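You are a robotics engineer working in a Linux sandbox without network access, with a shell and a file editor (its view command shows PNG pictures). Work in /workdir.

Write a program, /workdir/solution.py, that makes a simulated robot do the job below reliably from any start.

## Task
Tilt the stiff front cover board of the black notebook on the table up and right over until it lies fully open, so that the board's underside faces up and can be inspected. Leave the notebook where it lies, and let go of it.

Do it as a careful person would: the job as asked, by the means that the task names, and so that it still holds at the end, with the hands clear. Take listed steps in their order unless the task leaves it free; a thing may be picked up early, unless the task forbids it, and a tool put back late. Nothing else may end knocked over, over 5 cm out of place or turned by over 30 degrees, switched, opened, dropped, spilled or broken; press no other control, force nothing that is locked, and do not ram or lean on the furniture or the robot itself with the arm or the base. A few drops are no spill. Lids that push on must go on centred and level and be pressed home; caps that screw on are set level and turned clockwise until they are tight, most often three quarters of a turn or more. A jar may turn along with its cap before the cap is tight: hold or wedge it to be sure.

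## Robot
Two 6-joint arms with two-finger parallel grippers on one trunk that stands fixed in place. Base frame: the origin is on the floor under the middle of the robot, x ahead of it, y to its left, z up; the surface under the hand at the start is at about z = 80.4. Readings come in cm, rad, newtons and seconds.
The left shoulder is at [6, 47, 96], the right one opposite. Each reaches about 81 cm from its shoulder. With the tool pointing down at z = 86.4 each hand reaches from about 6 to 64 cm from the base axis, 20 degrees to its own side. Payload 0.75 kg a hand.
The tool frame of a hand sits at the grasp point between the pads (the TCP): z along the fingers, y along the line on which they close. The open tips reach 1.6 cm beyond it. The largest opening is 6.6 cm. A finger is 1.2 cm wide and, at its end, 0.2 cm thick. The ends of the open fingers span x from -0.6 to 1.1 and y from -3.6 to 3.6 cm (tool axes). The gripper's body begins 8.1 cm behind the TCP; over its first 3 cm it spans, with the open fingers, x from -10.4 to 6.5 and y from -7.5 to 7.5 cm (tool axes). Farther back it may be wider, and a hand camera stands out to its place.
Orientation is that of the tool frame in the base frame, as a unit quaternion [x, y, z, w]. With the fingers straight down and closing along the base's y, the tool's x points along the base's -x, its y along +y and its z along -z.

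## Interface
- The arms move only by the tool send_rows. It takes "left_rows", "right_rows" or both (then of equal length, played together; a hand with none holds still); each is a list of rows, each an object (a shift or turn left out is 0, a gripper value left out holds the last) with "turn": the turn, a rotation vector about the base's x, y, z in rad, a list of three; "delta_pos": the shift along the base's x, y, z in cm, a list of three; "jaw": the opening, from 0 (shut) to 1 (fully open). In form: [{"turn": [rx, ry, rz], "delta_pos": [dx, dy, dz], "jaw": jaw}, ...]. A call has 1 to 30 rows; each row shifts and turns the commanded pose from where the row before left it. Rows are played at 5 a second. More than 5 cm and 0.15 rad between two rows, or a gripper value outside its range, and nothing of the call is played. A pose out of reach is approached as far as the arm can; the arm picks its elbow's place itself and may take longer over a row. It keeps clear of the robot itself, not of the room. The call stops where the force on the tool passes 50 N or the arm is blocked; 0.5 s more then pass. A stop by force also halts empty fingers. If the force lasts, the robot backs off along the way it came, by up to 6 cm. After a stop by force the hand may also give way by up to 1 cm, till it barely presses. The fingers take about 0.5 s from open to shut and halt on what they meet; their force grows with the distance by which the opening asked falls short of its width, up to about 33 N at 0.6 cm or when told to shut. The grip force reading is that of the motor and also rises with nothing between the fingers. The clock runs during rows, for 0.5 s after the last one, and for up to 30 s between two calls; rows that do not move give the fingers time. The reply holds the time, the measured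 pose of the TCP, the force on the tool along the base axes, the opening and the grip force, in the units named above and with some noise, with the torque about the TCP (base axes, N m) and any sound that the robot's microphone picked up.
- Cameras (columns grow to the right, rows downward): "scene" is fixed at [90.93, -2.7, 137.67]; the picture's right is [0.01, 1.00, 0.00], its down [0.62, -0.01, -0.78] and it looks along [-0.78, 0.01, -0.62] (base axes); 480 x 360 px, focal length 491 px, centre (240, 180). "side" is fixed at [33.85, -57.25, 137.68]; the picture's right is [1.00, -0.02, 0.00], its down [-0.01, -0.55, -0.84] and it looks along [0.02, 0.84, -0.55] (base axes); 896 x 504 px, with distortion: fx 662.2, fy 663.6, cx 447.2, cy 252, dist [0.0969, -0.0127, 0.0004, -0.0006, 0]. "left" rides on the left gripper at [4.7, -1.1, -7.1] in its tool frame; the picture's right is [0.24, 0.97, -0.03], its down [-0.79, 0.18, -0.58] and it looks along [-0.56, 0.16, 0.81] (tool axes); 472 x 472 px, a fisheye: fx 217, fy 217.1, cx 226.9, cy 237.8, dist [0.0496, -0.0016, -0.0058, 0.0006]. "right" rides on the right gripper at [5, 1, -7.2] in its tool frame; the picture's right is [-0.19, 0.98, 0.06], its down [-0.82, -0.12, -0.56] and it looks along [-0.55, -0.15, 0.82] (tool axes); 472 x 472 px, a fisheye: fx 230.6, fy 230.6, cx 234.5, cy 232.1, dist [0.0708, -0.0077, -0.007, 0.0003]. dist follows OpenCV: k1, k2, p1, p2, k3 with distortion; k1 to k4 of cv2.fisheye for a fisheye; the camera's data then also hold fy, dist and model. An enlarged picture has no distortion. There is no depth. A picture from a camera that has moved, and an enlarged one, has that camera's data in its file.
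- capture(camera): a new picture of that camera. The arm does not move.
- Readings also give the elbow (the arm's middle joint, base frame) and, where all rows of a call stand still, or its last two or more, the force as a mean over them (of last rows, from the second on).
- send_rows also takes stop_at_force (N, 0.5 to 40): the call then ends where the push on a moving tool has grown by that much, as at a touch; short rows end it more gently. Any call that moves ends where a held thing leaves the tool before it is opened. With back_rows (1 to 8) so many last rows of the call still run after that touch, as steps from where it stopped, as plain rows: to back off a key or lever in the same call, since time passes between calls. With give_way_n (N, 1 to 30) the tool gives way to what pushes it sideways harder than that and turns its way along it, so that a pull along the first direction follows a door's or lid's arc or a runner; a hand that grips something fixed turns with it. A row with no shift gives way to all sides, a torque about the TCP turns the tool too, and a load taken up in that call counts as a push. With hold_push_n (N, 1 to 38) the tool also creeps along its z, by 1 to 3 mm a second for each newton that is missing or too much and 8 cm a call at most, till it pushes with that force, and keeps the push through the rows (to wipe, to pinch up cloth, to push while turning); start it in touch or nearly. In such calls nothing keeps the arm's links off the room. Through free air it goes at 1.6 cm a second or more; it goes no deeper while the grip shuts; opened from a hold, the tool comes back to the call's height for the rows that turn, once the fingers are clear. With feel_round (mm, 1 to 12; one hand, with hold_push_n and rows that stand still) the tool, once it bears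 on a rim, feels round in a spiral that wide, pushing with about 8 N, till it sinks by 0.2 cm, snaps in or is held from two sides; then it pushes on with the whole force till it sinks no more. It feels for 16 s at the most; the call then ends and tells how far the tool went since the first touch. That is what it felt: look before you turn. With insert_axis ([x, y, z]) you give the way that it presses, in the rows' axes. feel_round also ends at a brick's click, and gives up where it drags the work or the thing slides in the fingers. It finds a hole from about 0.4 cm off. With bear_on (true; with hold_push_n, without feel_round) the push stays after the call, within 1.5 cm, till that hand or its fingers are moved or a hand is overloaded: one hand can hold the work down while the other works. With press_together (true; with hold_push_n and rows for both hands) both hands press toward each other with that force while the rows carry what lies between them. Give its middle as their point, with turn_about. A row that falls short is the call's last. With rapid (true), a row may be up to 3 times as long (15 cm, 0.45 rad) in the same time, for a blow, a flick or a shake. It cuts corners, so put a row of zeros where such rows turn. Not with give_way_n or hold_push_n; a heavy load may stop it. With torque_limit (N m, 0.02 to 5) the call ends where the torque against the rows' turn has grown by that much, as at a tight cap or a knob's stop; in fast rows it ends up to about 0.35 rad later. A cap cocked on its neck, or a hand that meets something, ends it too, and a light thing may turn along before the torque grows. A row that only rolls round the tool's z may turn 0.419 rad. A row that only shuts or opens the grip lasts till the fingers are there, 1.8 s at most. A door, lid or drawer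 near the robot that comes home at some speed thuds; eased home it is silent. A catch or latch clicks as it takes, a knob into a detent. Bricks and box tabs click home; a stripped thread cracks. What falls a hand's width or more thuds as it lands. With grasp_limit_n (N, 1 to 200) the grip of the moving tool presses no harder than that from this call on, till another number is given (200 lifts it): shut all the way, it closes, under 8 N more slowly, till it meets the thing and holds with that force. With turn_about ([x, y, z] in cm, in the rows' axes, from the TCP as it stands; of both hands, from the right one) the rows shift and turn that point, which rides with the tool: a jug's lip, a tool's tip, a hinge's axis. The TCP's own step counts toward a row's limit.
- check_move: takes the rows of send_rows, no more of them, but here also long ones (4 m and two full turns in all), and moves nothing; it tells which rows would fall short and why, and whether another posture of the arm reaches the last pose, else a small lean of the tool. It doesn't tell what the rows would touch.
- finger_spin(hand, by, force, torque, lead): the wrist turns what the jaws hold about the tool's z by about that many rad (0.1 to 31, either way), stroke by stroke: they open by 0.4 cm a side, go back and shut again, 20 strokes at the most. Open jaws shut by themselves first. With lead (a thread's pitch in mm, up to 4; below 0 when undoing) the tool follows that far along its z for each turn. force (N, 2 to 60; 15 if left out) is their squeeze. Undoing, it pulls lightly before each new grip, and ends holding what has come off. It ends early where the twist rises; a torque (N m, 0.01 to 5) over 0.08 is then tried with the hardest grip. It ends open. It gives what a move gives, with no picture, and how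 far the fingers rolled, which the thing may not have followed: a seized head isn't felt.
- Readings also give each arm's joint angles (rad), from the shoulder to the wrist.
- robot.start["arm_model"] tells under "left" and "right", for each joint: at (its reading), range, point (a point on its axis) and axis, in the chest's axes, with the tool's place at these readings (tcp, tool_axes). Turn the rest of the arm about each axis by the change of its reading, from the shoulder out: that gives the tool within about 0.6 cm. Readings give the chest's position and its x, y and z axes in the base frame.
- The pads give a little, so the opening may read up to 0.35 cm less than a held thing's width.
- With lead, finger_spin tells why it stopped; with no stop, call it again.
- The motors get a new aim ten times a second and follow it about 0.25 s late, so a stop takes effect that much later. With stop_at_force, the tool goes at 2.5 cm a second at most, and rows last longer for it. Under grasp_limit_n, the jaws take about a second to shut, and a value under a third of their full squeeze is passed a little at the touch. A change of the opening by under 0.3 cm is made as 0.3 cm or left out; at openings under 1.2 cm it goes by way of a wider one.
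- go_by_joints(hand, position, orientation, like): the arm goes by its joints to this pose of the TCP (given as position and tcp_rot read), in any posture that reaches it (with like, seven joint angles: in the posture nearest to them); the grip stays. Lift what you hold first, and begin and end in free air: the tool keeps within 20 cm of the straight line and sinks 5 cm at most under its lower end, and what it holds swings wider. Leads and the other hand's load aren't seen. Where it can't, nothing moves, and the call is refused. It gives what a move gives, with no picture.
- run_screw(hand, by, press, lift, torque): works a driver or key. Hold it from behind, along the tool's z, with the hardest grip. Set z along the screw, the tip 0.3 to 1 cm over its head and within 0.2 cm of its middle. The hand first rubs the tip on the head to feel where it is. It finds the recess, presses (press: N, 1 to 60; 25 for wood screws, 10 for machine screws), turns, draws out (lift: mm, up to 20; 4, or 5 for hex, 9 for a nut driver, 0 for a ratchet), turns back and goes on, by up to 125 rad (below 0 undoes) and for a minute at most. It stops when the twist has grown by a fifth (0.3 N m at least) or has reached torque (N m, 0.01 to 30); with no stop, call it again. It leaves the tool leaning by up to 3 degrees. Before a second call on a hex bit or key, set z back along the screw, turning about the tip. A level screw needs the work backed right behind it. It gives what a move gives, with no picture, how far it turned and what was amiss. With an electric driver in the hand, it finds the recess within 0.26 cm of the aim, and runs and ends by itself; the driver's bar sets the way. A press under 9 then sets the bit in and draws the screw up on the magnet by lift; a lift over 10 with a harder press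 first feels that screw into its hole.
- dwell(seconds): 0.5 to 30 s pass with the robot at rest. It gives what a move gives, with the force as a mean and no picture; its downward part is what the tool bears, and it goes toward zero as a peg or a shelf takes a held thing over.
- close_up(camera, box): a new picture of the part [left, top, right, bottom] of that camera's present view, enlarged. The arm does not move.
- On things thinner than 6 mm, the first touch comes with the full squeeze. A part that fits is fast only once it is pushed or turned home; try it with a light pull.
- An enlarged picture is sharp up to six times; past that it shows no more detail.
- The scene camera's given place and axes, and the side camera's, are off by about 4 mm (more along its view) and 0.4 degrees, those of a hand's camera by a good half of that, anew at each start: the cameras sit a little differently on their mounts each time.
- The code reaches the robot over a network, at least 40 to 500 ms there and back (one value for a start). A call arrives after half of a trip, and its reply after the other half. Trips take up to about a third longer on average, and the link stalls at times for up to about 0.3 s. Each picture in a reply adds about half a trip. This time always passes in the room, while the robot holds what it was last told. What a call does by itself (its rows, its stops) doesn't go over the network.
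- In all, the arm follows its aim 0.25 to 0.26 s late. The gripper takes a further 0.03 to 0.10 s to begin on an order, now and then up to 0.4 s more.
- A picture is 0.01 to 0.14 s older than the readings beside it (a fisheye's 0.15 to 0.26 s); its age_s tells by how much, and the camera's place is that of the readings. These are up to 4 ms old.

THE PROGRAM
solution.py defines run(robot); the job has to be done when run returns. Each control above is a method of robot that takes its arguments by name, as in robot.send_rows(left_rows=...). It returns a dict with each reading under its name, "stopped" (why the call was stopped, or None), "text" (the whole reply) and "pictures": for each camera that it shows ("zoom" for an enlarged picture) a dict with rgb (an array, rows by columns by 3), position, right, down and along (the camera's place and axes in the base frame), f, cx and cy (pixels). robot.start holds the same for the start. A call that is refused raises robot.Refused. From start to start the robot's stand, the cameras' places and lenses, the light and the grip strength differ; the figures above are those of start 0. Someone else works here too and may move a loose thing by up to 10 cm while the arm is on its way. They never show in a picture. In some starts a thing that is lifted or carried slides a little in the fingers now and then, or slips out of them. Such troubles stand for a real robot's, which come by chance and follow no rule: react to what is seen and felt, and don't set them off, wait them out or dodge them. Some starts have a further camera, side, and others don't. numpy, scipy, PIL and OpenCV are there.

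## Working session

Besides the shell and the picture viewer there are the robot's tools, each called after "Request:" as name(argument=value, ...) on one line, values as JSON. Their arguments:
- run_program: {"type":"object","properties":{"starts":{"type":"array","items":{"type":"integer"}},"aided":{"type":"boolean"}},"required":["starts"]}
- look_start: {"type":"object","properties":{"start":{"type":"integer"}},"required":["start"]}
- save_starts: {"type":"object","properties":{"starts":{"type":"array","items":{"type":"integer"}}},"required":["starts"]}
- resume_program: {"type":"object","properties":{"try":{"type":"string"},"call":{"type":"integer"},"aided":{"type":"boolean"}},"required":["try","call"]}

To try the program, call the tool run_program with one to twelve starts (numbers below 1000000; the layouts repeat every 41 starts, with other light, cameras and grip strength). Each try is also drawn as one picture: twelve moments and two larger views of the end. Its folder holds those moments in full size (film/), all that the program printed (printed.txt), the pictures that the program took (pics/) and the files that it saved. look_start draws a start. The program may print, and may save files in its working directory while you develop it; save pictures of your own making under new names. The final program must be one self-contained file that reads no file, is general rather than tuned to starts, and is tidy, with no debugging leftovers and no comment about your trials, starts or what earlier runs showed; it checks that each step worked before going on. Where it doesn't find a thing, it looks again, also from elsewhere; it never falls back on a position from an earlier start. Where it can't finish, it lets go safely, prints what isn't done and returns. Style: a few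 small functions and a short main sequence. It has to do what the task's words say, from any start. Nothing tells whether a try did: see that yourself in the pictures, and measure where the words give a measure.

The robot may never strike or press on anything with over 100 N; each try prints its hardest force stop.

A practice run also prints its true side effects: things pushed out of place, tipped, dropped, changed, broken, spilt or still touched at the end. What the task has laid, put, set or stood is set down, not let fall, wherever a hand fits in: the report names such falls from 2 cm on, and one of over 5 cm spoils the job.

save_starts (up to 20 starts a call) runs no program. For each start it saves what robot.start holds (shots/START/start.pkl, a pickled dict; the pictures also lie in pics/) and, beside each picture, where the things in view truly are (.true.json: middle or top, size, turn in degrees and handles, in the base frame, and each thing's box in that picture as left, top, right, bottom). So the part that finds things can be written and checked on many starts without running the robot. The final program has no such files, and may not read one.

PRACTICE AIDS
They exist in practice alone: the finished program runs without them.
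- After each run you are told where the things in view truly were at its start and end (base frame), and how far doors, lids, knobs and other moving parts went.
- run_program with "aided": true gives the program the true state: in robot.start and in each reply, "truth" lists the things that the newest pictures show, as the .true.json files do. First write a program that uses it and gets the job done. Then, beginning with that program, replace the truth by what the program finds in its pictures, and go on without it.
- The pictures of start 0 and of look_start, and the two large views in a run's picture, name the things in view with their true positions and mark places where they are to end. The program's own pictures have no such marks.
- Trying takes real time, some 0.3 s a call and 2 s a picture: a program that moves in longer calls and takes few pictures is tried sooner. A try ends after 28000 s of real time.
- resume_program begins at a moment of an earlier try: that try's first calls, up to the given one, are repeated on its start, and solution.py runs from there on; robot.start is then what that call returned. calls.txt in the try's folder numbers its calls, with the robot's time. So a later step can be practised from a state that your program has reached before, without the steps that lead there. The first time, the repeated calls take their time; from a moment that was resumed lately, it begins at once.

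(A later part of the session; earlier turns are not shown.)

View /workdir/runs/030_start4111/film.png

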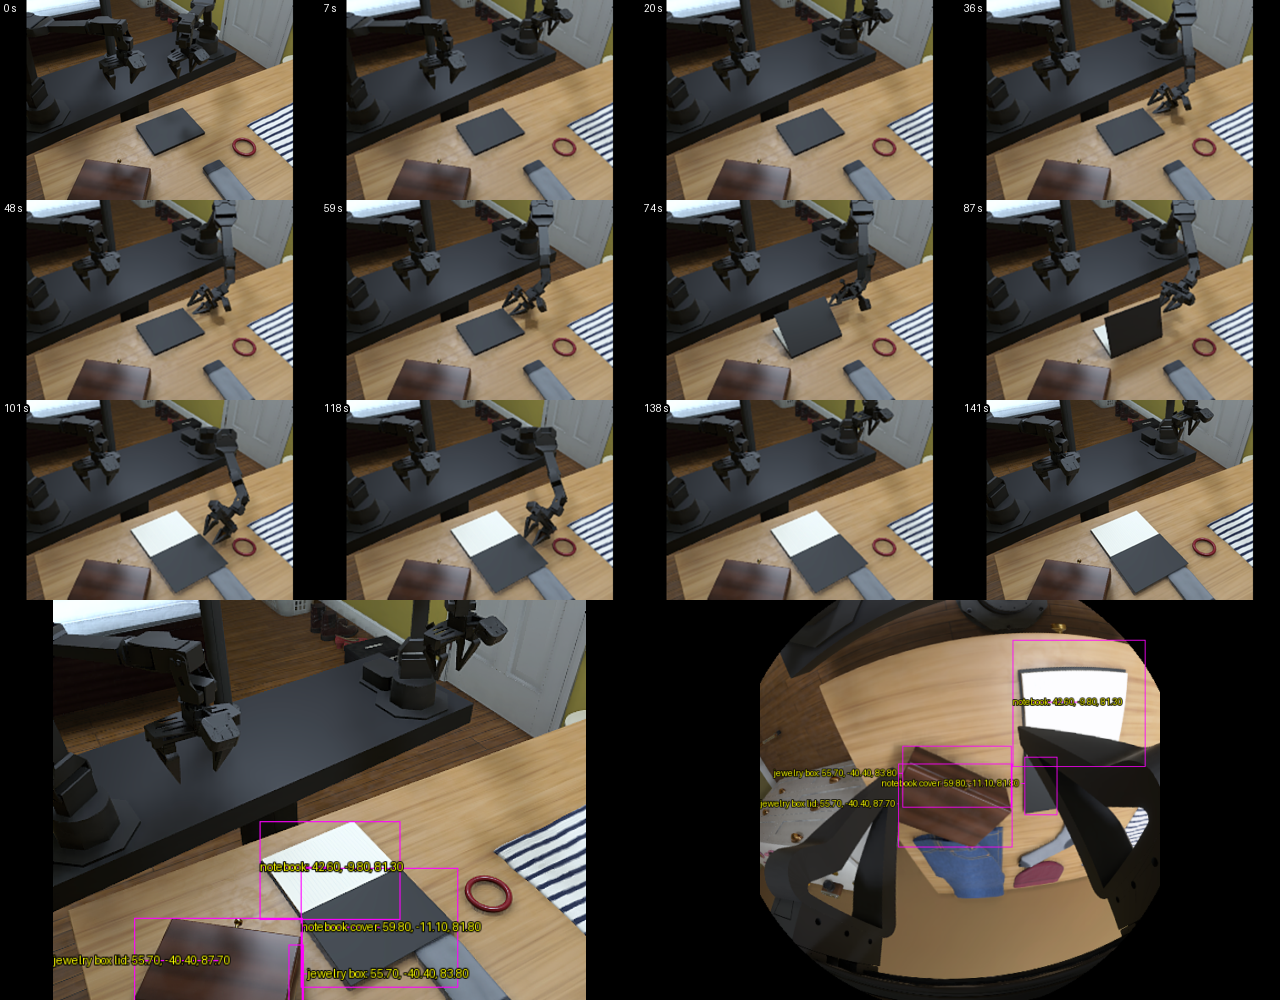

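Request:
run_program(starts=[4112,4113,4114,4115,4116,4117,4118,4119,4120,4121,4122,4123], aided=false)

```text
start 4112: the program ran to its end; ended at 135 s after 96 calls; force stops 0; side effects: none; picture: runs/031_start4112/film.png
truly, at the start (base frame, cm): notebook cover middle [35.1, 2.0, 74.0], turned to -0.0 degrees (shut 0.0, open 180.0); notebook middle [35.1, 2.0, 73.4], turned -179.0 degrees; red bangle middle [54.1, 20.8, 73.5], turned 91.0 degrees; jewelry box lid middle [51.3, -25.1, 79.1], turned to -0.0 degrees (shut 0.0, open 102.0); jewelry box middle [51.3, -25.1, 75.7], turned 129.0 degrees
truly, at the end (base frame, cm): notebook cover middle [49.5, 1.7, 73.9], turned to 179.7 degrees (shut 0.0, open 180.0); jewelry box lid middle [51.3, -25.1, 79.1], turned to -0.0 degrees (shut 0.0, open 102.0); jewelry box middle [51.3, -25.1, 75.7], turned 129.0 degrees; red bangle middle [54.1, 20.8, 73.5], turned 91.0 degrees
truly, parts that move: notebook cover turns from 0 (shut) to 180 (open) degrees: -0 at the start, -0 to 179.7 on the way, 179.7 at the end; jewelry box lid turns from 0 (shut) to 102 (open) degrees: -0 at the start, -0 to -0 on the way, -0 at the end
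The cover lies fully open.

start 4113: the program ran to its end; ended at 110 s after 93 calls; force stops 0; side effects: none; picture: runs/031_start4113/film.png
truly, at the start (base frame, cm): notebook cover middle [31.7, -4.0, 73.9], turned to -0.0 degrees (shut 0.0, open 180.0); jewelry box lid middle [46.3, -31.7, 79.2], turned to -0.0 degrees (shut 0.0, open 102.0); jewelry box middle [46.4, -31.7, 75.7], turned 108.0 degrees; notebook middle [31.7, -4.0, 73.3], turned 175.0 degrees; red bangle middle [52.7, 13.0, 73.4], turned 85.0 degrees; gray sock middle [68.0, -7.2, 73.6], its own corners (two of the hem, then the upper outer ends) [[80.6, -20.4, 73.9], [72.0, -0.5, 73.6], [52.4, 1.7, 73.7], [51.8, -5.0, 73.9]], the middle of its top edge [73.2, -10.3, 73.1], 100% lying open; jeans middle [80.7, -35.9, 73.7], its own corners (two of the hem, then the upper outer ends) [[58.8, -23.1, 73.0], [58.7, -24.2, 73.7], [58.2, -30.9, 74.3], [59.4, -30.0, 74.3]], the middle of its top edge [58.2, -47.7, 74.2], 31% lying open
truly, at the end (base frame, cm): notebook cover middle [45.2, -5.6, 73.8], turned to 179.4 degrees (shut 0.0, open 180.0); jewelry box lid middle [46.3, -31.7, 79.2], turned to -0.0 degrees (shut 0.0, open 102.0); jewelry box middle [46.4, -31.7, 75.7], turned 108.0 degrees; notebook middle [31.6, -4.5, 73.3], turned 175.0 degrees; red bangle middle [52.7, 13.0, 73.4], turned 85.0 degrees
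truly, parts that move: notebook cover turns from 0 (shut) to 180 (open) degrees: -0 at the start, -0 to 179.4 on the way, 179.4 at the end; jewelry box lid turns from 0 (shut) to 102 (open) degrees: -0 at the start, -0 to -0 on the way, -0 at the end
The cover lies fully open.

start 4114: the program ran to its end; ended at 132 s after 92 calls; force stops 0; side effects: none; picture: runs/031_start4114/film.png
truly, at the start (base frame, cm): notebook cover middle [35.0, 7.3, 76.6], turned to -0.0 degrees (shut 0.0, open 180.0); red bangle middle [53.6, 28.5, 76.1], turned 95.0 degrees; notebook middle [35.0, 7.3, 76.0], turned -175.0 degrees; jewelry box lid middle [54.8, -24.9, 82.1], turned to -0.0 degrees (shut 0.0, open 102.0); right table drawer middle [37.3, 5.6, 64.8], slid to 4.05 (shut 0.0, open 32.1); gray sock middle [73.0, 10.4, 76.3], its own corners (two of the hem, then the upper outer ends) [[88.3, -1.0, 76.6], [75.9, 18.0, 76.2], [55.3, 16.8, 76.3], [55.9, 9.8, 76.6]], the middle of its top edge [78.8, 8.1, 75.7], 100% lying open; jewelry box middle [54.9, -24.9, 78.4], turned 90.0 degrees
truly, at the end (base frame, cm): notebook cover middle [50.0, 8.5, 76.5], turned to 179.6 degrees (shut 0.0, open 180.0); jewelry box lid middle [54.8, -24.9, 82.1], turned to -0.0 degrees (shut 0.0, open 102.0); red bangle middle [53.6, 28.5, 76.1], turned 95.0 degrees; jewelry box middle [54.9, -24.9, 78.4], turned 90.0 degrees; notebook middle [35.0, 7.1, 76.0], turned -175.0 degrees
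truly, parts that move: notebook cover turns from 0 (shut) to 180 (open) degrees: -0 at the start, -0 to 179.6 on the way, 179.6 at the end; jewelry box lid turns from 0 (shut) to 102 (open) degrees: -0 at the start, -0 to -0 on the way, -0 at the end; right table drawer slides from 0 (shut) to 321 (open) mm: 40.5 at the start, 40.5 to 40.5 on the way, 40.5 at the end
The cover lies fully open.

start 4115: the program ran to its end; ended at 138 s after 92 calls; force stops 0; side effects: none; picture: runs/031_start4115/film.png
truly, at the start (base frame, cm): notebook cover middle [30.9, 4.9, 75.9], turned to -0.0 degrees (shut 0.0, open 180.0); jewelry box lid middle [47.5, -24.8, 81.2], turned to -0.0 degrees (shut 0.0, open 102.0); notebook middle [30.9, 4.9, 75.2], turned -175.0 degrees; jewelry box middle [47.5, -24.8, 77.6], turned 120.0 degrees; red bangle middle [49.4, 25.9, 75.3], turned 95.0 degrees
truly, at the end (base frame, cm): notebook cover middle [45.5, 6.0, 75.7], turned to 179.7 degrees (shut 0.0, open 180.0); jewelry box lid middle [47.5, -24.8, 81.2], turned to -0.0 degrees (shut 0.0, open 102.0); jewelry box middle [47.5, -24.8, 77.6], turned 120.0 degrees; red bangle middle [49.4, 25.9, 75.3], turned 95.0 degrees; notebook middle [30.4, 4.3, 75.2], turned -174.0 degrees
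truly, parts that move: notebook cover turns from 0 (shut) to 180 (open) degrees: -0 at the start, -0 to 179.7 on the way, 179.7 at the end; jewelry box lid turns from 0 (shut) to 102 (open) degrees: -0 at the start, -0 to -0 on the way, -0 at the end
The cover lies fully open.

start 4116: the program ran to its end; ended at 108 s after 95 calls; force stops 0; side effects: none; picture: runs/031_start4116/film.png
truly, at the start (base frame, cm): notebook cover middle [39.7, 6.7, 76.3], turned to -0.0 degrees (shut 0.0, open 180.0); red bangle middle [58.4, 27.4, 75.6], turned 94.0 degrees; notebook middle [39.7, 6.7, 75.6], turned -176.0 degrees; jewelry box lid middle [56.4, -21.5, 81.6], turned to -0.0 degrees (shut 0.0, open 102.0); jewelry box middle [56.4, -21.4, 78.0], turned 130.0 degrees; right table drawer middle [45.9, 5.2, 64.5], slid to 0.0 (shut 0.0, open 31.8)
truly, at the end (base frame, cm): notebook cover middle [55.8, 7.6, 76.1], turned to 180.0 degrees (shut 0.0, open 180.0); jewelry box lid middle [56.4, -21.5, 81.6], turned to -0.0 degrees (shut 0.0, open 102.0); jewelry box middle [56.4, -21.4, 78.0], turned 130.0 degrees; notebook middle [39.8, 6.4, 75.6], turned -176.0 degrees; red bangle middle [58.4, 27.4, 75.6], turned 94.0 degrees
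truly, parts that move: notebook cover turns from 0 (shut) to 180 (open) degrees: -0 at the start, -0 to 180 on the way, 180 at the end; jewelry box lid turns from 0 (shut) to 102 (open) degrees: -0 at the start, -0 to -0 on the way, -0 at the end; right table drawer slides from 0 (shut) to 318 (open) mm: 0 at the start, 0 to 0 on the way, 0 at the end
The cover lies fully open.

start 4117: the program ran to its end; ended at 131 s after 90 calls; force stops 0; side effects: none; picture: runs/031_start4117/film.png
truly, at the start (base frame, cm): notebook cover middle [33.9, 10.8, 77.5], turned to -0.0 degrees (shut 0.0, open 180.0); notebook middle [33.9, 10.8, 76.9], turned -180.0 degrees; jewelry box lid middle [48.1, -19.0, 82.9], turned to -0.0 degrees (shut 0.0, open 102.0); jewelry box middle [48.1, -19.0, 79.3], turned 59.0 degrees; red bangle middle [54.2, 30.2, 77.0], turned 90.0 degrees; gray sock middle [71.9, 10.5, 77.2], its own corners (two of the hem, then the upper outer ends) [[86.1, -2.1, 77.5], [75.5, 17.8, 77.1], [54.9, 18.4, 77.2], [54.9, 11.4, 77.5]], the middle of its top edge [77.5, 7.8, 76.6], 100% lying open
truly, at the end (base frame, cm): notebook cover middle [48.6, 10.0, 77.4], turned to 179.7 degrees (shut 0.0, open 180.0); jewelry box lid middle [48.1, -19.0, 82.9], turned to -0.0 degrees (shut 0.0, open 102.0); jewelry box middle [48.1, -19.0, 79.3], turned 59.0 degrees; notebook middle [33.6, 9.5, 76.9], turned -178.0 degrees; red bangle middle [54.2, 30.2, 77.0], turned 90.0 degrees
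truly, parts that move: notebook cover turns from 0 (shut) to 180 (open) degrees: -0 at the start, -0 to 179.7 on the way, 179.7 at the end; jewelry box lid turns from 0 (shut) to 102 (open) degrees: -0 at the start, -0 to -0 on the way, -0 at the end
The cover lies fully open.

start 4118: the program ran to its end; ended at 114 s after 99 calls; force stops 0; side effects: none; picture: runs/031_start4118/film.png
truly, at the start (base frame, cm): notebook cover middle [37.3, 4.6, 75.3], turned to -0.0 degrees (shut 0.0, open 180.0); red bangle middle [56.2, 24.9, 74.7], turned 93.0 degrees; jewelry box lid middle [53.6, -21.0, 80.6], turned to -0.0 degrees (shut 0.0, open 102.0); notebook middle [37.3, 4.6, 74.6], turned -177.0 degrees; jewelry box middle [53.6, -21.0, 77.0], turned 58.0 degrees; right table drawer middle [43.5, 3.1, 63.6], slid to -0.0 (shut 0.0, open 31.5)
truly, at the end (base frame, cm): notebook cover middle [52.8, 5.2, 75.1], turned to 179.9 degrees (shut 0.0, open 180.0); jewelry box lid middle [53.6, -21.0, 80.6], turned to -0.0 degrees (shut 0.0, open 102.0); jewelry box middle [53.6, -21.0, 77.0], turned 58.0 degrees; red bangle middle [56.2, 24.9, 74.7], turned 93.0 degrees; notebook middle [37.4, 4.1, 74.6], turned -176.0 degrees
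truly, parts that move: notebook cover turns from 0 (shut) to 180 (open) degrees: -0 at the start, -0 to 179.9 on the way, 179.9 at the end; jewelry box lid turns from 0 (shut) to 102 (open) degrees: -0 at the start, -0 to -0 on the way, -0 at the end; right table drawer slides from 0 (shut) to 315 (open) mm: -0 at the start, -0 to -0 on the way, -0 at the end
The cover lies fully open.

start 4119: the program ran to its end; ended at 141 s after 85 calls; force stops 0; side effects: none; picture: runs/031_start4119/film.png
truly, at the start (base frame, cm): notebook cover middle [33.2, 5.3, 76.3], turned to -0.0 degrees (shut 0.0, open 180.0); notebook middle [33.2, 5.3, 75.7], turned -174.0 degrees; red bangle middle [51.2, 26.6, 75.7], turned 96.0 degrees; jewelry box lid middle [54.9, -27.7, 81.6], turned to -0.0 degrees (shut 0.0, open 102.0); jewelry box middle [54.9, -27.7, 78.0], turned 103.0 degrees
truly, at the end (base frame, cm): notebook cover middle [48.6, 6.7, 76.1], turned to 179.8 degrees (shut 0.0, open 180.0); jewelry box lid middle [54.9, -27.7, 81.6], turned to -0.0 degrees (shut 0.0, open 102.0); red bangle middle [51.2, 26.6, 75.7], turned 96.0 degrees; jewelry box middle [54.9, -27.7, 78.0], turned 103.0 degrees; notebook middle [33.3, 5.1, 75.7], turned -174.0 degrees
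truly, parts that move: notebook cover turns from 0 (shut) to 180 (open) degrees: -0 at the start, -0 to 179.8 on the way, 179.8 at the end; jewelry box lid turns from 0 (shut) to 102 (open) degrees: -0 at the start, -0 to -0 on the way, -0 at the end
The cover lies fully open.

start 4120: the program ran to its end; ended at 147 s after 88 calls; force stops 0; side effects: none; picture: runs/031_start4120/film.png
truly, at the start (base frame, cm): notebook cover middle [41.8, -2.6, 82.8], turned to -0.0 degrees (shut 0.0, open 180.0); notebook middle [41.8, -2.6, 82.1], turned 174.0 degrees; jewelry box lid middle [55.9, -41.9, 88.6], turned to -0.0 degrees (shut 0.0, open 102.0); jewelry box middle [55.9, -41.9, 84.7], turned 105.0 degrees; right table drawer middle [48.2, -5.4, 69.9], slid to -0.0 (shut 0.0, open 34.8)
truly, at the end (base frame, cm): notebook cover middle [58.5, -4.8, 82.6], turned to 179.7 degrees (shut 0.0, open 180.0); jewelry box lid middle [55.9, -41.9, 88.6], turned to -0.0 degrees (shut 0.0, open 102.0); jewelry box middle [55.9, -41.9, 84.7], turned 105.0 degrees; notebook middle [41.8, -3.2, 82.1], turned 175.0 degrees; red bangle middle [66.0, 16.1, 82.1], turned 84.0 degrees
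truly, parts that move: notebook cover turns from 0 (shut) to 180 (open) degrees: -0 at the start, -0 to 179.7 on the way, 179.7 at the end; jewelry box lid turns from 0 (shut) to 102 (open) degrees: -0 at the start, -0 to -0 on the way, -0 at the end; right table drawer slides from 0 (shut) to 348 (open) mm: -0 at the start, -0 to -0 on the way, -0 at the end
The cover lies fully open.

start 4121: the program ran to its end; ended at 118 s after 84 calls; force stops 1, the hardest at 50 N; side effects: none; picture: runs/031_start4121/film.png
truly, at the start (base frame, cm): notebook cover middle [33.5, -0.7, 73.8], turned to -0.0 degrees (shut 0.0, open 180.0); jewelry box lid middle [49.5, -29.4, 79.0], turned to -0.0 degrees (shut 0.0, open 102.0); red bangle middle [53.4, 17.8, 73.2], turned 89.0 degrees; jewelry box middle [49.5, -29.4, 75.5], turned 124.0 degrees; notebook middle [33.5, -0.7, 73.2], turned 179.0 degrees; gray sock middle [70.2, -1.4, 73.4], its own corners (two of the hem, then the upper outer ends) [[83.7, -13.7, 73.7], [73.7, 5.7, 73.4], [53.8, 6.4, 73.5], [53.8, -0.3, 73.7]], the middle of its top edge [75.5, -4.1, 72.9], 100% lying open
truly, at the end (base frame, cm): notebook cover middle [47.7, -1.9, 73.6], turned to 179.6 degrees (shut 0.0, open 180.0); jewelry box lid middle [49.5, -29.4, 79.0], turned to -0.0 degrees (shut 0.0, open 102.0); jewelry box middle [49.5, -29.4, 75.5], turned 124.0 degrees; red bangle middle [53.4, 17.8, 73.2], turned 89.0 degrees
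truly, parts that move: notebook cover turns from 0 (shut) to 180 (open) degrees: -0 at the start, -0 to 179.6 on the way, 179.6 at the end; jewelry box lid turns from 0 (shut) to 102 (open) degrees: -0 at the start, -0 to -0 on the way, -0 at the end
Setback: the left arm was held up.
The cover lies fully open.

start 4122: the program ran to its end; ended at 122 s after 108 calls; force stops 0; side effects: none; picture: runs/031_start4122/film.png
truly, at the start (base frame, cm): notebook cover middle [43.4, -1.3, 85.7], turned to -0.0 degrees (shut 0.0, open 180.0); notebook middle [43.4, -1.3, 85.0], turned 174.0 degrees; jewelry box lid middle [57.2, -35.1, 91.6], turned to -0.0 degrees (shut 0.0, open 102.0); jewelry box middle [57.2, -35.1, 87.6], turned 97.0 degrees; red bangle middle [68.0, 17.6, 85.0], turned 84.0 degrees
truly, at the end (base frame, cm): notebook cover middle [59.7, -3.5, 85.5], turned to 179.6 degrees (shut 0.0, open 180.0); jewelry box lid middle [57.2, -35.1, 91.6], turned to -0.0 degrees (shut 0.0, open 102.0); jewelry box middle [57.2, -35.1, 87.6], turned 97.0 degrees; notebook middle [42.4, -2.3, 85.0], turned 176.0 degrees; red bangle middle [68.0, 17.6, 85.0], turned 84.0 degrees
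truly, parts that move: notebook cover turns from 0 (shut) to 180 (open) degrees: -0 at the start, -0 to 179.6 on the way, 179.6 at the end; jewelry box lid turns from 0 (shut) to 102 (open) degrees: -0 at the start, -0 to -0 on the way, -0 at the end; right table drawer slides from 0 (shut) to 353 (open) mm: 0 at the start, 0 to 0 on the way, 0 at the end
The cover lies fully open.

start 4123: the program ran to its end; ended at 126 s after 103 calls; force stops 0; side effects: none; picture: runs/031_start4123/film.png
truly, at the start (base frame, cm): notebook cover middle [40.0, 0.0, 83.4], turned to -0.0 degrees (shut 0.0, open 180.0); notebook middle [40.0, 0.0, 82.7], turned 178.0 degrees; jewelry box lid middle [55.6, -32.8, 89.1], turned to -0.0 degrees (shut 0.0, open 102.0); jewelry box middle [55.6, -32.8, 85.2], turned 135.0 degrees; right table drawer middle [40.7, -2.1, 70.6], slid to 5.86 (shut 0.0, open 34.3); red bangle middle [62.5, 20.2, 82.7], turned 88.0 degrees
truly, at the end (base frame, cm): notebook cover middle [56.8, -0.5, 83.2], turned to 179.8 degrees (shut 0.0, open 180.0); jewelry box lid middle [55.6, -32.8, 89.1], turned to -0.0 degrees (shut 0.0, open 102.0); jewelry box middle [55.6, -32.8, 85.2], turned 135.0 degrees; notebook middle [40.1, 0.0, 82.7], turned 178.0 degrees; red bangle middle [62.5, 20.2, 82.7], turned 88.0 degrees
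truly, parts that move: notebook cover turns from 0 (shut) to 180 (open) degrees: -0 at the start, -0 to 179.8 on the way, 179.8 at the end; jewelry box lid turns from 0 (shut) to 102 (open) degrees: -0 at the start, -0 to -0 on the way, -0 at the end; right table drawer slides from 0 (shut) to 343 (open) mm: 58.6 at the start, 58.6 to 58.6 on the way, 58.6 at the end
The cover lies fully open.
```

```bash
cd /workdir && tail -28 runs/031_start4121/calls.txt; ls runs/031_start4121 runs/031_start4121/film; cat runs/031_start4121/printed.txt; cp solution.py final_v1.py; cat main.py dbg.py > solution.py
```

```text
57 80.9 s send_rows
58 82.1 s send_rows
59 85.7 s send_rows
60 86.0 s capture
61 87.5 s send_rows
62 88.5 s send_rows
63 89.4 s send_rows
64 90.4 s send_rows
65 91.3 s send_rows
66 92.3 s send_rows
67 93.3 s send_rows
68 94.2 s send_rows
69 95.2 s send_rows
70 96.1 s send_rows
71 97.1 s send_rows
72 98.1 s send_rows
73 99.3 s send_rows
74 101.6 s send_rows
75 103.3 s send_rows
76 105.1 s send_rows
77 106.7 s send_rows
78 108.2 s send_rows
79 109.8 s send_rows
80 116.6 s send_rows
81 116.8 s capture
82 117.2 s capture
83 117.6 s capture
84 117.9 s capture
runs/031_start4121:
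calls.txt
film
film.png
pics
printed.txt
solution.py

runs/031_start4121/film:
00_0s.png
01_6s.png
02_18s.png
03_28s.png
04_39s.png
05_51s.png
06_67s.png
07_80s.png
08_91s.png
09_103s.png
10_117s.png
11_118s.png
Setback: the left arm was held up.
The cover lies fully open.
```

View /workdir/runs/031_start4121/film.png

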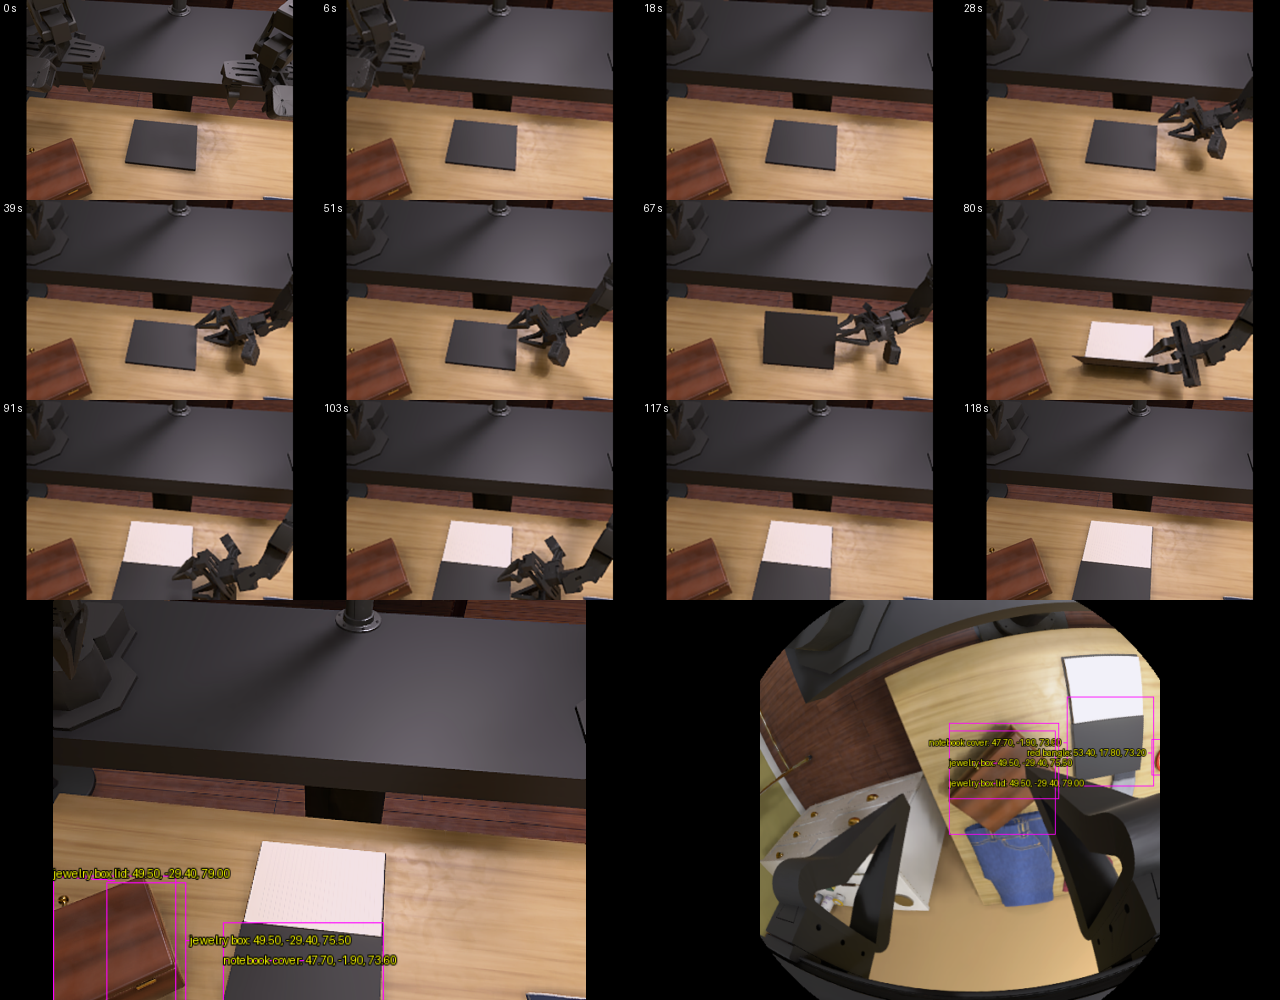

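Request:
run_program(starts=[4121,4111], aided=true)

```text
start 4121: the program ran to its end; ended at 118 s after 84 calls; force stops 0; side effects: none; picture: runs/032_start4121/film.png
truly, at the start (base frame, cm): notebook cover middle [33.5, -0.7, 73.8], turned to -0.0 degrees (shut 0.0, open 180.0); jewelry box lid middle [49.5, -29.4, 79.0], turned to -0.0 degrees (shut 0.0, open 102.0); red bangle middle [53.4, 17.8, 73.2], turned 89.0 degrees; jewelry box middle [49.5, -29.4, 75.5], turned 124.0 degrees; notebook middle [33.5, -0.7, 73.2], turned 179.0 degrees; gray sock middle [70.2, -1.4, 73.4], its own corners (two of the hem, then the upper outer ends) [[83.7, -13.7, 73.7], [73.7, 5.7, 73.4], [53.8, 6.4, 73.5], [53.8, -0.3, 73.7]], the middle of its top edge [75.5, -4.1, 72.9], 100% lying open
truly, at the end (base frame, cm): notebook cover middle [47.7, -2.0, 73.6], turned to 179.6 degrees (shut 0.0, open 180.0); jewelry box lid middle [49.5, -29.4, 79.0], turned to -0.0 degrees (shut 0.0, open 102.0); jewelry box middle [49.5, -29.4, 75.5], turned 124.0 degrees; red bangle middle [53.4, 17.8, 73.2], turned 89.0 degrees
truly, parts that move: notebook cover turns from 0 (shut) to 180 (open) degrees: -0 at the start, -0 to 179.6 on the way, 179.6 at the end; jewelry box lid turns from 0 (shut) to 102 (open) degrees: -0 at the start, -0 to -0 on the way, -0 at the end
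The cover lies fully open.

start 4111: the program ran to its end; ended at 136 s after 84 calls; force stops 0; side effects: none; picture: runs/032_start4111/film.png
truly, at the start (base frame, cm): notebook cover middle [42.9, -7.2, 82.0], turned to -0.0 degrees (shut 0.0, open 180.0); notebook middle [42.9, -7.2, 81.3], turned 173.0 degrees; jewelry box lid middle [55.7, -40.4, 87.7], turned to -0.0 degrees (shut 0.0, open 102.0); right table drawer middle [46.0, -9.7, 69.3], slid to 3.15 (shut 0.0, open 34.2); jewelry box middle [55.7, -40.4, 83.8], turned 45.0 degrees; red bangle middle [67.0, 10.8, 81.3], turned 83.0 degrees
truly, at the end (base frame, cm): notebook cover middle [59.6, -11.0, 81.8], turned to 179.9 degrees (shut 0.0, open 180.0); jewelry box lid middle [55.7, -40.4, 87.7], turned to -0.0 degrees (shut 0.0, open 102.0); notebook middle [42.4, -9.8, 81.3], turned 176.0 degrees; jewelry box middle [55.7, -40.4, 83.8], turned 45.0 degrees
truly, parts that move: notebook cover turns from 0 (shut) to 180 (open) degrees: -0 at the start, -0 to 179.9 on the way, 179.9 at the end; jewelry box lid turns from 0 (shut) to 102 (open) degrees: -0 at the start, -0 to -0 on the way, -0 at the end; right table drawer slides from 0 (shut) to 342 (open) mm: 31.5 at the start, 31.5 to 31.5 on the way, 31.5 at the end
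The cover lies fully open.
```

```bash
cd /workdir && cp final_v1.py solution.py; awk '/deg120/{f=1} f' runs/032_start4121/log.txt | cut -c1-200 | head -30; echo; grep -E "bes|deg|tip|edge|aim|shift" runs/032_start4111/log.txt | cut -c1-215
```

```text
82.3 step deg120 err [-0.19  0.06 -0.06] gap 3.78 F [-13.2   6.1   5.2] | 119.7 [40.6, -1.3, 73.7] -179.0 J [0.562, 0.766, 1.648, 1.433, 0.881, 1.47] lag [-7, 24, -14, 36, 23, -41]
85.7 step deg160 err [-0.17  0.02 -0.27] gap 6.59 F [-13.9   9.7   6.7] | 156.2 [40.6, -1.4, 73.7] -179.0 J [0.545, 0.859, 1.491, 1.381, 0.862, 2.248] lag [5, 8, 9, 60, -9, -62]
contrast 160 4.33
88.1 step deg166 err [-0.15 -0.15  0.05] gap 6.59 F [-6.6  5.4 -2.8] | 158.0 [40.7, -1.5, 73.7] -180.0 J [0.553, 0.86, 1.471, 1.342, 0.822, 2.375] lag [4, -21, 10, 60, -9, -58]
89.1 shift [46.11  5.48 78.57] gap 6.59 F [-8.6  6.4 -0.4] | 158.2 [40.7, -1.5, 73.7] -180.0
90.0 shift [46.23  5.37 78.73] gap 6.59 F [-10.3   7.1   2.8] | 157.1 [40.8, -1.6, 73.7] 180.0
91.0 shift [46.33  5.33 78.81] gap 6.59 F [-8.5  5.7  4.1] | 156.7 [40.8, -1.6, 73.7] 180.0
92.0 shift [46.37  5.28 78.85] gap 6.59 F [-11.4  10.    6. ] | 156.5 [40.9, -1.7, 73.7] 179.0
92.9 shift [46.36  5.25 78.85] gap 6.59 F [-3.7  4.7  2.8] | 156.5 [40.9, -1.7, 73.7] 179.0
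93.9 shift [46.34  5.27 78.82] gap 6.59 F [-0.1  1.8 -2.1] | 156.6 [40.9, -1.7, 73.7] 179.0
94.9 shift [46.28  5.3  78.77] gap 6.59 F [ 5.  -2.6 -4.1] | 157.0 [40.8, -1.7, 73.7] 179.0
95.8 shift [46.23  5.36 78.69] gap 6.59 F [ 2.1 -0.6 -6.8] | 157.7 [40.8, -1.7, 73.7] 180.0
96.8 shift [46.2   5.4  78.62] gap 6.59 F [ 7.9 -4.1 -9.8] | 158.1 [40.8, -1.7, 73.7] 180.0
97.8 shift [46.17  5.41 78.69] gap 6.59 F [  9.   -6.2 -11.1] | 157.5 [40.8, -1.7, 73.7] 180.0
98.8 shift [46.14  5.42 78.81] gap 6.59 F [  4.1  -2.6 -10.5] | 156.3 [40.8, -1.7, 73.7] 180.0
99.7 shift [46.2   5.39 79.22] gap 6.59 F [  8.4  -6.7 -11.8] | 152.9 [40.9, -1.7, 73.7] 179.0
101.6 step deg166 err [-0.46 -0.46  0.06] gap 6.59 F [ 14.2 -10.4 -10. ] | 153.6 [40.6, -1.9, 73.7] 179.0 J [0.548, 0.846, 1.473, 1.323, 0.852, 2.396] lag [-6, -31, 20, 51, 0, -51]
103.4 step deg166 err [ 0.01 -0.16  0.03] gap 6.59 F [ 15.1  -9.3 -11.6] | 179.5 [40.6, -1.9, 73.7] 179.0 J [0.531, 0.831, 1.491, 1.306, 0.845, 2.4] lag [-4, -38, 30, 63, -13, -67]
104.9 step deg166 err [ 0.01 -0.05 -0.04] gap 6.59 F [ 15.5 -10.3 -10.7] | 179.6 [40.6, -1.9, 73.7] 179.0 J [0.518, 0.819, 1.52, 1.321, 0.841, 2.367] lag [-4, -37, 25, 63, -8, -61]
106.6 step deg166 err [-0.11 -0.18  0.23] gap 6.59 F [ 14.1  -9.8 -10.6] | 179.6 [40.6, -1.9, 73.7] 179.0 J [0.501, 0.81, 1.538, 1.325, 0.866, 2.356] lag [-4, -38, 30, 61, -4, -68]
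108.0 step deg166 err [-0.11 -0.1   0.05] gap 6.59 F [15.8 -8.4 -9.8] | 179.6 [40.6, -1.9, 73.7] 179.0 J [0.483, 0.787, 1.571, 1.316, 0.862, 2.34] lag [-6, -37, 29, 61, -11, -69]
109.5 step deg166 err [-0.11 -0.03  0.24] gap 6.59 F [14.6 -9.7 -9.8] | 179.6 [40.6, -1.9, 73.7] 179.0 J [0.48, 0.707, 1.581, 1.265, 0.892, 2.424] lag [-3, -36, 29, 54, -10, -55]
116.2 travel left [ 31.99  30.   109.  ] err [ 0.53 -0.29 -0.35] [ 0.57 -0.13  1.63  0.01  1.66  0.58] | 179.6 [40.6, -1.9, 73.7] None
contrast 180 3.05
contrast 180 2.18
contrast 180 4.14
contrast 180 3.74

aim [42.978, -6.888, 81.623, -0.117, 16.935, 1.366] [1.45, 1.24, -0.38]
30.7 step bes2.5,4.0 err [ 0.1   0.16 -0.02] gap 6.6 F [1.4 0.6 5.3] | -0.0 [51.4, -8.2, 81.9] 173.0 J [0.52, 0.579, 1.698, 1.412, 0.998, -0.592] lag [1, 23, -14, -9, 1, -9]
aim [43.066, -6.885, 81.316, -0.117, 16.935, 1.366] [1.46, 1.45, -0.61]
33.8 step bes2,1.2 err [-0.2   0.22 -0.04] gap 6.6 F [-3.8  4.   5.1] | -0.0 [51.4, -8.2, 81.9] 173.0 J [0.531, 0.653, 1.698, 1.468, 0.988, -0.682] lag [5, 25, -26, -14, -7, 1]
35.0 shift [41.52  6.96 85.78] gap 6.6 F [-4.4  4.7  6.5] | -0.0 [51.4, -8.2, 81.9] 173.0
36.1 shift [41.51  6.96 85.58] gap 6.6 F [-4.4  5.4  5.5] | -0.0 [51.4, -8.2, 81.9] 173.0
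37.3 shift [41.49  6.99 85.23] gap 6.6 F [-7.5  6.7  6.4] | -0.0 [51.4, -8.2, 81.9] 173.0
38.4 shift [41.46  6.99 85.03] gap 6.58 F [-8.7  8.5  8.6] | -0.0 [51.4, -8.2, 81.9] 173.0
39.6 shift [41.48  6.98 85.01] gap 6.55 F [-6.9  8.1 12.1] | -0.0 [51.4, -8.2, 81.9] 173.0
40.7 shift [41.5   7.   84.98] gap 6.51 F [-10.2  12.2  16.3] | -0.0 [51.4, -8.2, 81.9] 173.0
aim [43.147, -6.93, 81.224, -0.117, 16.935, 1.366] [1.38, 1.48, -0.63]
tip [ 0.05 -0.06 -0.11]
42.6 shift [41.5   7.   84.98] gap 6.51 F [-13.3  13.8  12.5] | -0.0 [51.4, -8.2, 81.9] 173.0
43.7 shift [41.51  7.01 84.99] gap 6.51 F [-11.2  10.1   9.6] | -0.0 [51.4, -8.2, 81.9] 173.0
44.8 shift [41.54  7.   84.99] gap 6.51 F [-7.5  7.1  5.3] | -0.0 [51.4, -8.2, 81.9] 173.0
46.0 shift [41.56  7.   85.01] gap 6.53 F [-3.2  5.   2. ] | -0.0 [51.4, -8.2, 81.9] 173.0
47.1 shift [41.56  6.99 85.02] gap 6.53 F [ 0.3  2.1 -2.2] | -0.0 [51.4, -8.2, 81.9] 173.0
48.2 shift [41.56  6.98 85.03] gap 6.55 F [ 2.8  0.7 -4.7] | -0.0 [51.4, -8.2, 81.9] 173.0
49.3 shift [41.49  7.04 85.04] gap 6.57 F [ 4.8 -2.  -7.1] | -0.0 [51.4, -8.2, 81.9] 173.0
50.4 shift [41.4   7.1  85.04] gap 6.58 F [ 4.4 -1.3 -8.1] | -0.0 [51.4, -8.2, 81.9] 173.0
51.6 shift [41.42  7.12 85.35] gap 6.6 F [10.  -4.6 -9.9] | -0.0 [51.4, -8.2, 81.9] 173.0
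54.1 step bes1.2,0.8 err [-0.    0.13 -0.16] gap 6.6 F [-11.2   8.5   5.4] | -0.0 [51.4, -8.2, 81.9] 173.0 J [0.548, 0.682, 1.665, 1.473, 0.967, -0.67] lag [5, 22, -30, -13, -4, -5]
aim [43.111, -6.936, 81.254, -0.117, 16.935, 1.365] [1.52, 1.53, -0.67]
edge -0.06
56.6 step bes0.7,0.8 err [-0.02  0.22 -0.15] gap 6.6 F [-12.5   9.4   3.3] | -0.0 [51.4, -8.2, 81.9] 173.0 J [0.581, 0.686, 1.569, 1.267, 0.953, -0.494] lag [9, 23, -38, -25, -5, 13]
57.9 step bes0.7,0.8 err [ 0.04  0.17 -0.07] gap 6.6 F [-11.8   9.7   4.3] | -0.0 [51.4, -8.2, 81.9] 173.0 J [0.583, 0.686, 1.564, 1.262, 0.953, -0.489] lag [11, 23, -39, -28, -7, 14]
59.5 step bes0.45,0.8 err [-0.37  0.01 -0.27] gap 6.6 F [ 3.3 -0.6  5.4] | -0.0 [51.4, -8.2, 81.9] 173.0 J [0.586, 0.686, 1.597, 1.332, 0.948, -0.55] lag [7, 23, -20, -10, -7, 2]
61.0 step bes0.2,0.8 err [ 0.14  0.06 -0.26] gap 6.6 F [ 1.  -2.3  4.5] | -0.0 [51.4, -8.2, 81.9] 173.0 J [0.578, 0.695, 1.611, 1.41, 0.944, -0.604] lag [-1, 17, -12, -9, -4, -1]
62.1 step bes-0.05,0.8 err [ 0.08 -0.04 -0.17] gap 6.6 F [ 2.6 -3.1  3.8] | -0.0 [51.4, -8.2, 81.9] 173.0 J [0.578, 0.696, 1.641, 1.499, 0.946, -0.672] lag [-1, 13, -14, -17, 1, 5]
63.4 step bes-0.3,0.8 err [ 0.15  0.07 -0.04] gap 6.6 F [ 2.4 -2.4  5.3] | -0.0 [51.4, -8.2, 81.9] 173.0 J [0.574, 0.698, 1.663, 1.569, 0.955, -0.719] lag [1, 19, -12, -11, 1, -6]
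67.6 step deg28 err [-0.33 -0.29 -0.77] gap 6.6 F [ 7.2 -4.3 -3.5] | 24.7 [51.3, -9.6, 81.9] 176.0 J [0.581, 0.714, 1.82, 2.204, 1.168, -0.593] lag [-2, 7, -18, -16, 21, 0]
69.7 step deg32 err [-0.15 -0.21 -1.41] gap 6.6 F [-1.7  1.4 -9.8] | 25.4 [51.5, -9.9, 81.9] 175.0 J [0.581, 0.703, 1.806, 2.197, 1.121, -0.513] lag [-8, -16, -31, -21, 10, 6]
72.1 step deg36 err [ 0.12 -0.01 -0.77] gap 6.6 F [ -2.2  -0.3 -10.6] | 32.0 [51.6, -10.0, 81.9] 174.0 J [0.576, 0.668, 1.798, 2.18, 1.07, -0.408] lag [-7, -18, -27, -18, 13, 1]
74.0 step deg40 err [-0.1  -0.17 -0.31] gap 6.6 F [  0.2   1.8 -10.4] | 37.0 [51.6, -10.0, 81.9] 174.0 J [0.583, 0.637, 1.787, 2.168, 1.021, -0.309] lag [-1, -15, -30, -23, 13, 5]
75.7 step deg44 err [ 0.12 -0.05 -0.19] gap 6.6 F [ -0.9   0.2 -10.2] | 41.2 [51.8, -10.1, 81.9] 174.0 J [0.579, 0.618, 1.758, 2.124, 0.96, -0.187] lag [-8, -15, -25, -15, 22, -3]
77.8 step deg48 err [ 0.14 -0.04  0.02] gap 6.3 F [ 3.4 -2.2 -9.4] | 45.3 [51.8, -10.2, 81.9] 174.0 J [0.579, 0.602, 1.733, 2.084, 0.911, -0.072] lag [-9, -13, -23, -16, 28, -1]
80.6 step deg56 err [ 0.05  0.11 -0.15] gap 5.33 F [-1.   0.6 -8.8] | 52.0 [51.9, -10.2, 81.9] 173.0 J [0.579, 0.586, 1.676, 1.962, 0.822, 0.195] lag [-8, -12, -26, -6, 30, -10]
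83.5 step deg64 err [-0.08  0.03  0.01] gap 4.42 F [-10.6   7.3  -0.7] | 59.7 [51.9, -10.2, 81.9] 173.0 J [0.578, 0.585, 1.588, 1.789, 0.763, 0.506] lag [-9, 17, -26, 2, 29, -18]
85.2 step deg72 err [-0.01 -0.03  0.34] gap 3.84 F [-14.7   8.1   1.3] | 67.6 [51.9, -10.2, 81.9] 173.0 J [0.572, 0.604, 1.47, 1.574, 0.742, 0.848] lag [-10, 24, -23, 9, 32, -19]
87.3 step deg80 err [-0.14  0.21  0.04] gap 2.83 F [-16.4   9.3   1.1] | 74.5 [51.9, -10.2, 81.9] 173.0 J [0.559, 0.663, 1.339, 1.367, 0.777, 1.175] lag [-9, 30, -34, 17, 34, -20]
89.6 step deg88 err [-0.22  0.2  -0.22] gap 2.83 F [-18.9  10.5   1. ] | 81.0 [51.9, -10.2, 81.9] 173.0 J [0.538, 0.771, 1.159, 1.199, 0.866, 1.464] lag [-8, 28, -34, 24, 24, -26]
91.5 step deg96 err [-0.05  0.06 -0.  ] gap 2.83 F [-21.4  11.7   1.3] | 85.6 [51.9, -10.2, 81.9] 173.0 J [0.527, 0.855, 1.04, 1.157, 0.935, 1.639] lag [-8, 26, -26, 29, 21, -27]
93.2 step deg104 err [-0.    0.12 -0.06] gap 2.83 F [-20.   10.    1.8] | 87.1 [51.9, -10.2, 81.9] 173.0 J [0.52, 0.918, 0.977, 1.162, 0.981, 1.777] lag [-6, 24, -25, 34, 18, -29]
94.8 step deg112 err [ 0.    0.08 -0.15] gap 2.83 F [-22.8  12.5   2.2] | 89.1 [51.9, -10.2, 81.9] 173.0 J [0.518, 0.974, 0.892, 1.14, 1.035, 1.941] lag [-7, 21, -17, 41, 14, -36]
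96.5 step deg120 err [-0.13  0.1  -0.05] gap 3.76 F [-24.9  12.3   2.1] | 91.4 [51.9, -10.2, 81.9] 173.0 J [0.508, 1.026, 0.792, 1.131, 1.098, 2.119] lag [-7, 27, -27, 37, 14, -31]
101.2 step deg160 err [-0.43  0.01 -0.55] gap 6.6 F [ 26.7 -13.6  -6.9] | 169.5 [51.2, -10.4, 81.9] 175.0 J [0.518, 1.117, 0.695, 1.115, 0.93, 2.826] lag [2, -32, 14, 58, -24, -54]
103.4 step deg166 err [-0.37  0.13 -0.46] gap 6.6 F [ 29.4 -15.5  -8.4] | 179.9 [51.0, -10.4, 81.9] 176.0 J [0.524, 1.089, 0.768, 1.134, 0.862, 2.857] lag [3, -35, 9, 61, -22, -53]
104.5 shift [58.62  0.68 86.17] gap 6.6 F [18.1 -9.4 -6.8] | 179.9 [51.0, -10.4, 81.9] 176.0
105.8 shift [58.65  0.66 86.15] gap 6.6 F [ 24.7 -14.2  -6.7] | 179.9 [51.0, -10.4, 81.9] 176.0
106.9 shift [58.63  0.65 86.06] gap 6.6 F [12.9 -6.1 -4.4] | 179.9 [51.0, -10.4, 81.9] 176.0
108.0 shift [58.67  0.62 86.1 ] gap 6.6 F [ 6.7 -2.3 -2.9] | 179.9 [51.0, -10.4, 81.9] 176.0
109.2 shift [58.68  0.64 86.07] gap 6.6 F [-6.8  4.6 -3.4] | 179.9 [51.0, -10.4, 81.9] 176.0
110.3 shift [58.68  0.68 86.03] gap 6.6 F [-5.6  2.7 -5.1] | 179.9 [51.0, -10.4, 81.9] 176.0
111.6 shift [58.64  0.71 85.98] gap 6.6 F [-1.9  0.6 -6.8] | 179.9 [51.0, -10.4, 81.9] 176.0
112.7 shift [58.64  0.73 85.99] gap 6.6 F [ 5.7 -2.6 -8.5] | 179.9 [51.0, -10.4, 81.9] 176.0
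113.8 shift [58.64  0.75 86.33] gap 6.6 F [ 1.8 -1.  -8.8] | 179.9 [51.0, -10.4, 81.9] 176.0
114.9 shift [58.66  0.76 86.66] gap 6.6 F [ 1.3 -0.3 -9.3] | 179.9 [51.0, -10.4, 81.9] 176.0
117.3 step deg166 err [-0.37  0.11 -0.23] gap 6.6 F [ 27.1 -15.7  -9.4] | 179.9 [51.0, -10.4, 81.9] 176.0 J [0.51, 1.065, 0.806, 1.138, 0.888, 2.861] lag [-3, -40, 17, 58, -15, -56]
118.8 step deg166 err [-0.06  0.03 -0.18] gap 6.6 F [ 27.3 -14.7  -8.4] | 179.9 [51.0, -10.4, 81.9] 176.0 J [0.501, 1.051, 0.827, 1.138, 0.878, 2.852] lag [-3, -45, 27, 67, -28, -71]
120.6 step deg166 err [-0.06 -0.01  0.07] gap 6.6 F [ 28.  -15.5  -7.7] | 179.9 [51.0, -10.4, 81.9] 176.0 J [0.49, 1.028, 0.866, 1.155, 0.873, 2.815] lag [-4, -40, 20, 68, -25, -64]
122.5 step deg166 err [-0.16 -0.02  0.05] gap 6.6 F [ 26.2 -14.7  -8.1] | 179.9 [51.0, -10.4, 81.9] 176.0 J [0.475, 1.018, 0.89, 1.171, 0.894, 2.793] lag [-2, -45, 30, 67, -18, -70]
124.2 step deg166 err [ 0.   -0.    0.01] gap 6.6 F [ 26.5 -13.6  -7.4] | 179.9 [51.0, -10.4, 81.9] 176.0 J [0.461, 0.991, 0.932, 1.182, 0.883, 2.766] lag [-3, -42, 22, 63, -21, -66]
126.0 step deg166 err [ 0.23 -0.05  0.53] gap 6.6 F [ 0.5 -0.2 -7.7] | 179.9 [51.0, -10.4, 81.9] 176.0 J [0.459, 0.942, 0.89, 1.117, 0.923, 2.859] lag [-2, -46, 19, 58, -17, -59]
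```

```bash
cd /workdir && cat > solution.py <<'EOF'
def run(robot):
    s = robot.start
    print(s['time_s'], s['left_position'], s['left_wrist_force'], s['left_grip_width'], s['stopped'])
    print([(t['name'], t.get('now')) for t in s.get('truth', [])])
EOF
```

```text
(no output)
```

Request:
resume_program(try="031_start4121", call=72, aided=true)

```text
start 4121: the program ran to its end; ended at 98 s after 0 calls; force stops 0; side effects: notebook cover is still touched; picture: runs/033_start4121/film.png
truly, at the start (base frame, cm): notebook cover middle [33.5, -0.7, 73.8], turned to -0.0 degrees (shut 0.0, open 180.0); jewelry box lid middle [49.5, -29.4, 79.0], turned to -0.0 degrees (shut 0.0, open 102.0); red bangle middle [53.4, 17.8, 73.2], turned 89.0 degrees; jewelry box middle [49.5, -29.4, 75.5], turned 124.0 degrees; notebook middle [33.5, -0.7, 73.2], turned 179.0 degrees; gray sock middle [70.2, -1.4, 73.4], its own corners (two of the hem, then the upper outer ends) [[83.7, -13.7, 73.7], [73.7, 5.7, 73.4], [53.8, 6.4, 73.5], [53.8, -0.3, 73.7]], the middle of its top edge [75.5, -4.1, 72.9], 100% lying open
truly, at the end (base frame, cm): notebook cover middle [47.7, -1.6, 74.0], turned to 176.4 degrees (shut 0.0, open 180.0); red bangle middle [53.4, 17.8, 73.2], turned 89.0 degrees; notebook middle [33.4, -1.7, 73.2], turned -180.0 degrees; gray sock middle [70.2, -1.4, 73.3], its own corners (two of the hem, then the upper outer ends) [[83.8, -13.5, 73.7], [73.7, 5.7, 73.2], [53.8, 6.5, 73.1], [53.8, -0.2, 73.5]], the middle of its top edge [75.5, -4.1, 72.9], 100% lying open; jewelry box lid middle [49.5, -29.4, 79.0], turned to -0.0 degrees (shut 0.0, open 102.0); jewelry box middle [49.5, -29.4, 75.5], turned 124.0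 degrees
truly, parts that move: notebook cover turns from 0 (shut) to 180 (open) degrees: -0 at the start, -0 to 176.4 on the way, 176.4 at the end; jewelry box lid turns from 0 (shut) to 102 (open) degrees: -0 at the start, -0 to -0 on the way, -0 at the end
98.1 [46.16, 5.55, 76.23] [-27.9, 25.1, 24.4] 6.34 None
[('notebook cover', 176.4), ('red bangle', None), ('notebook', None), ('gray sock', None), ('jewelry box lid', -0.0), ('jewelry box', None)]
```

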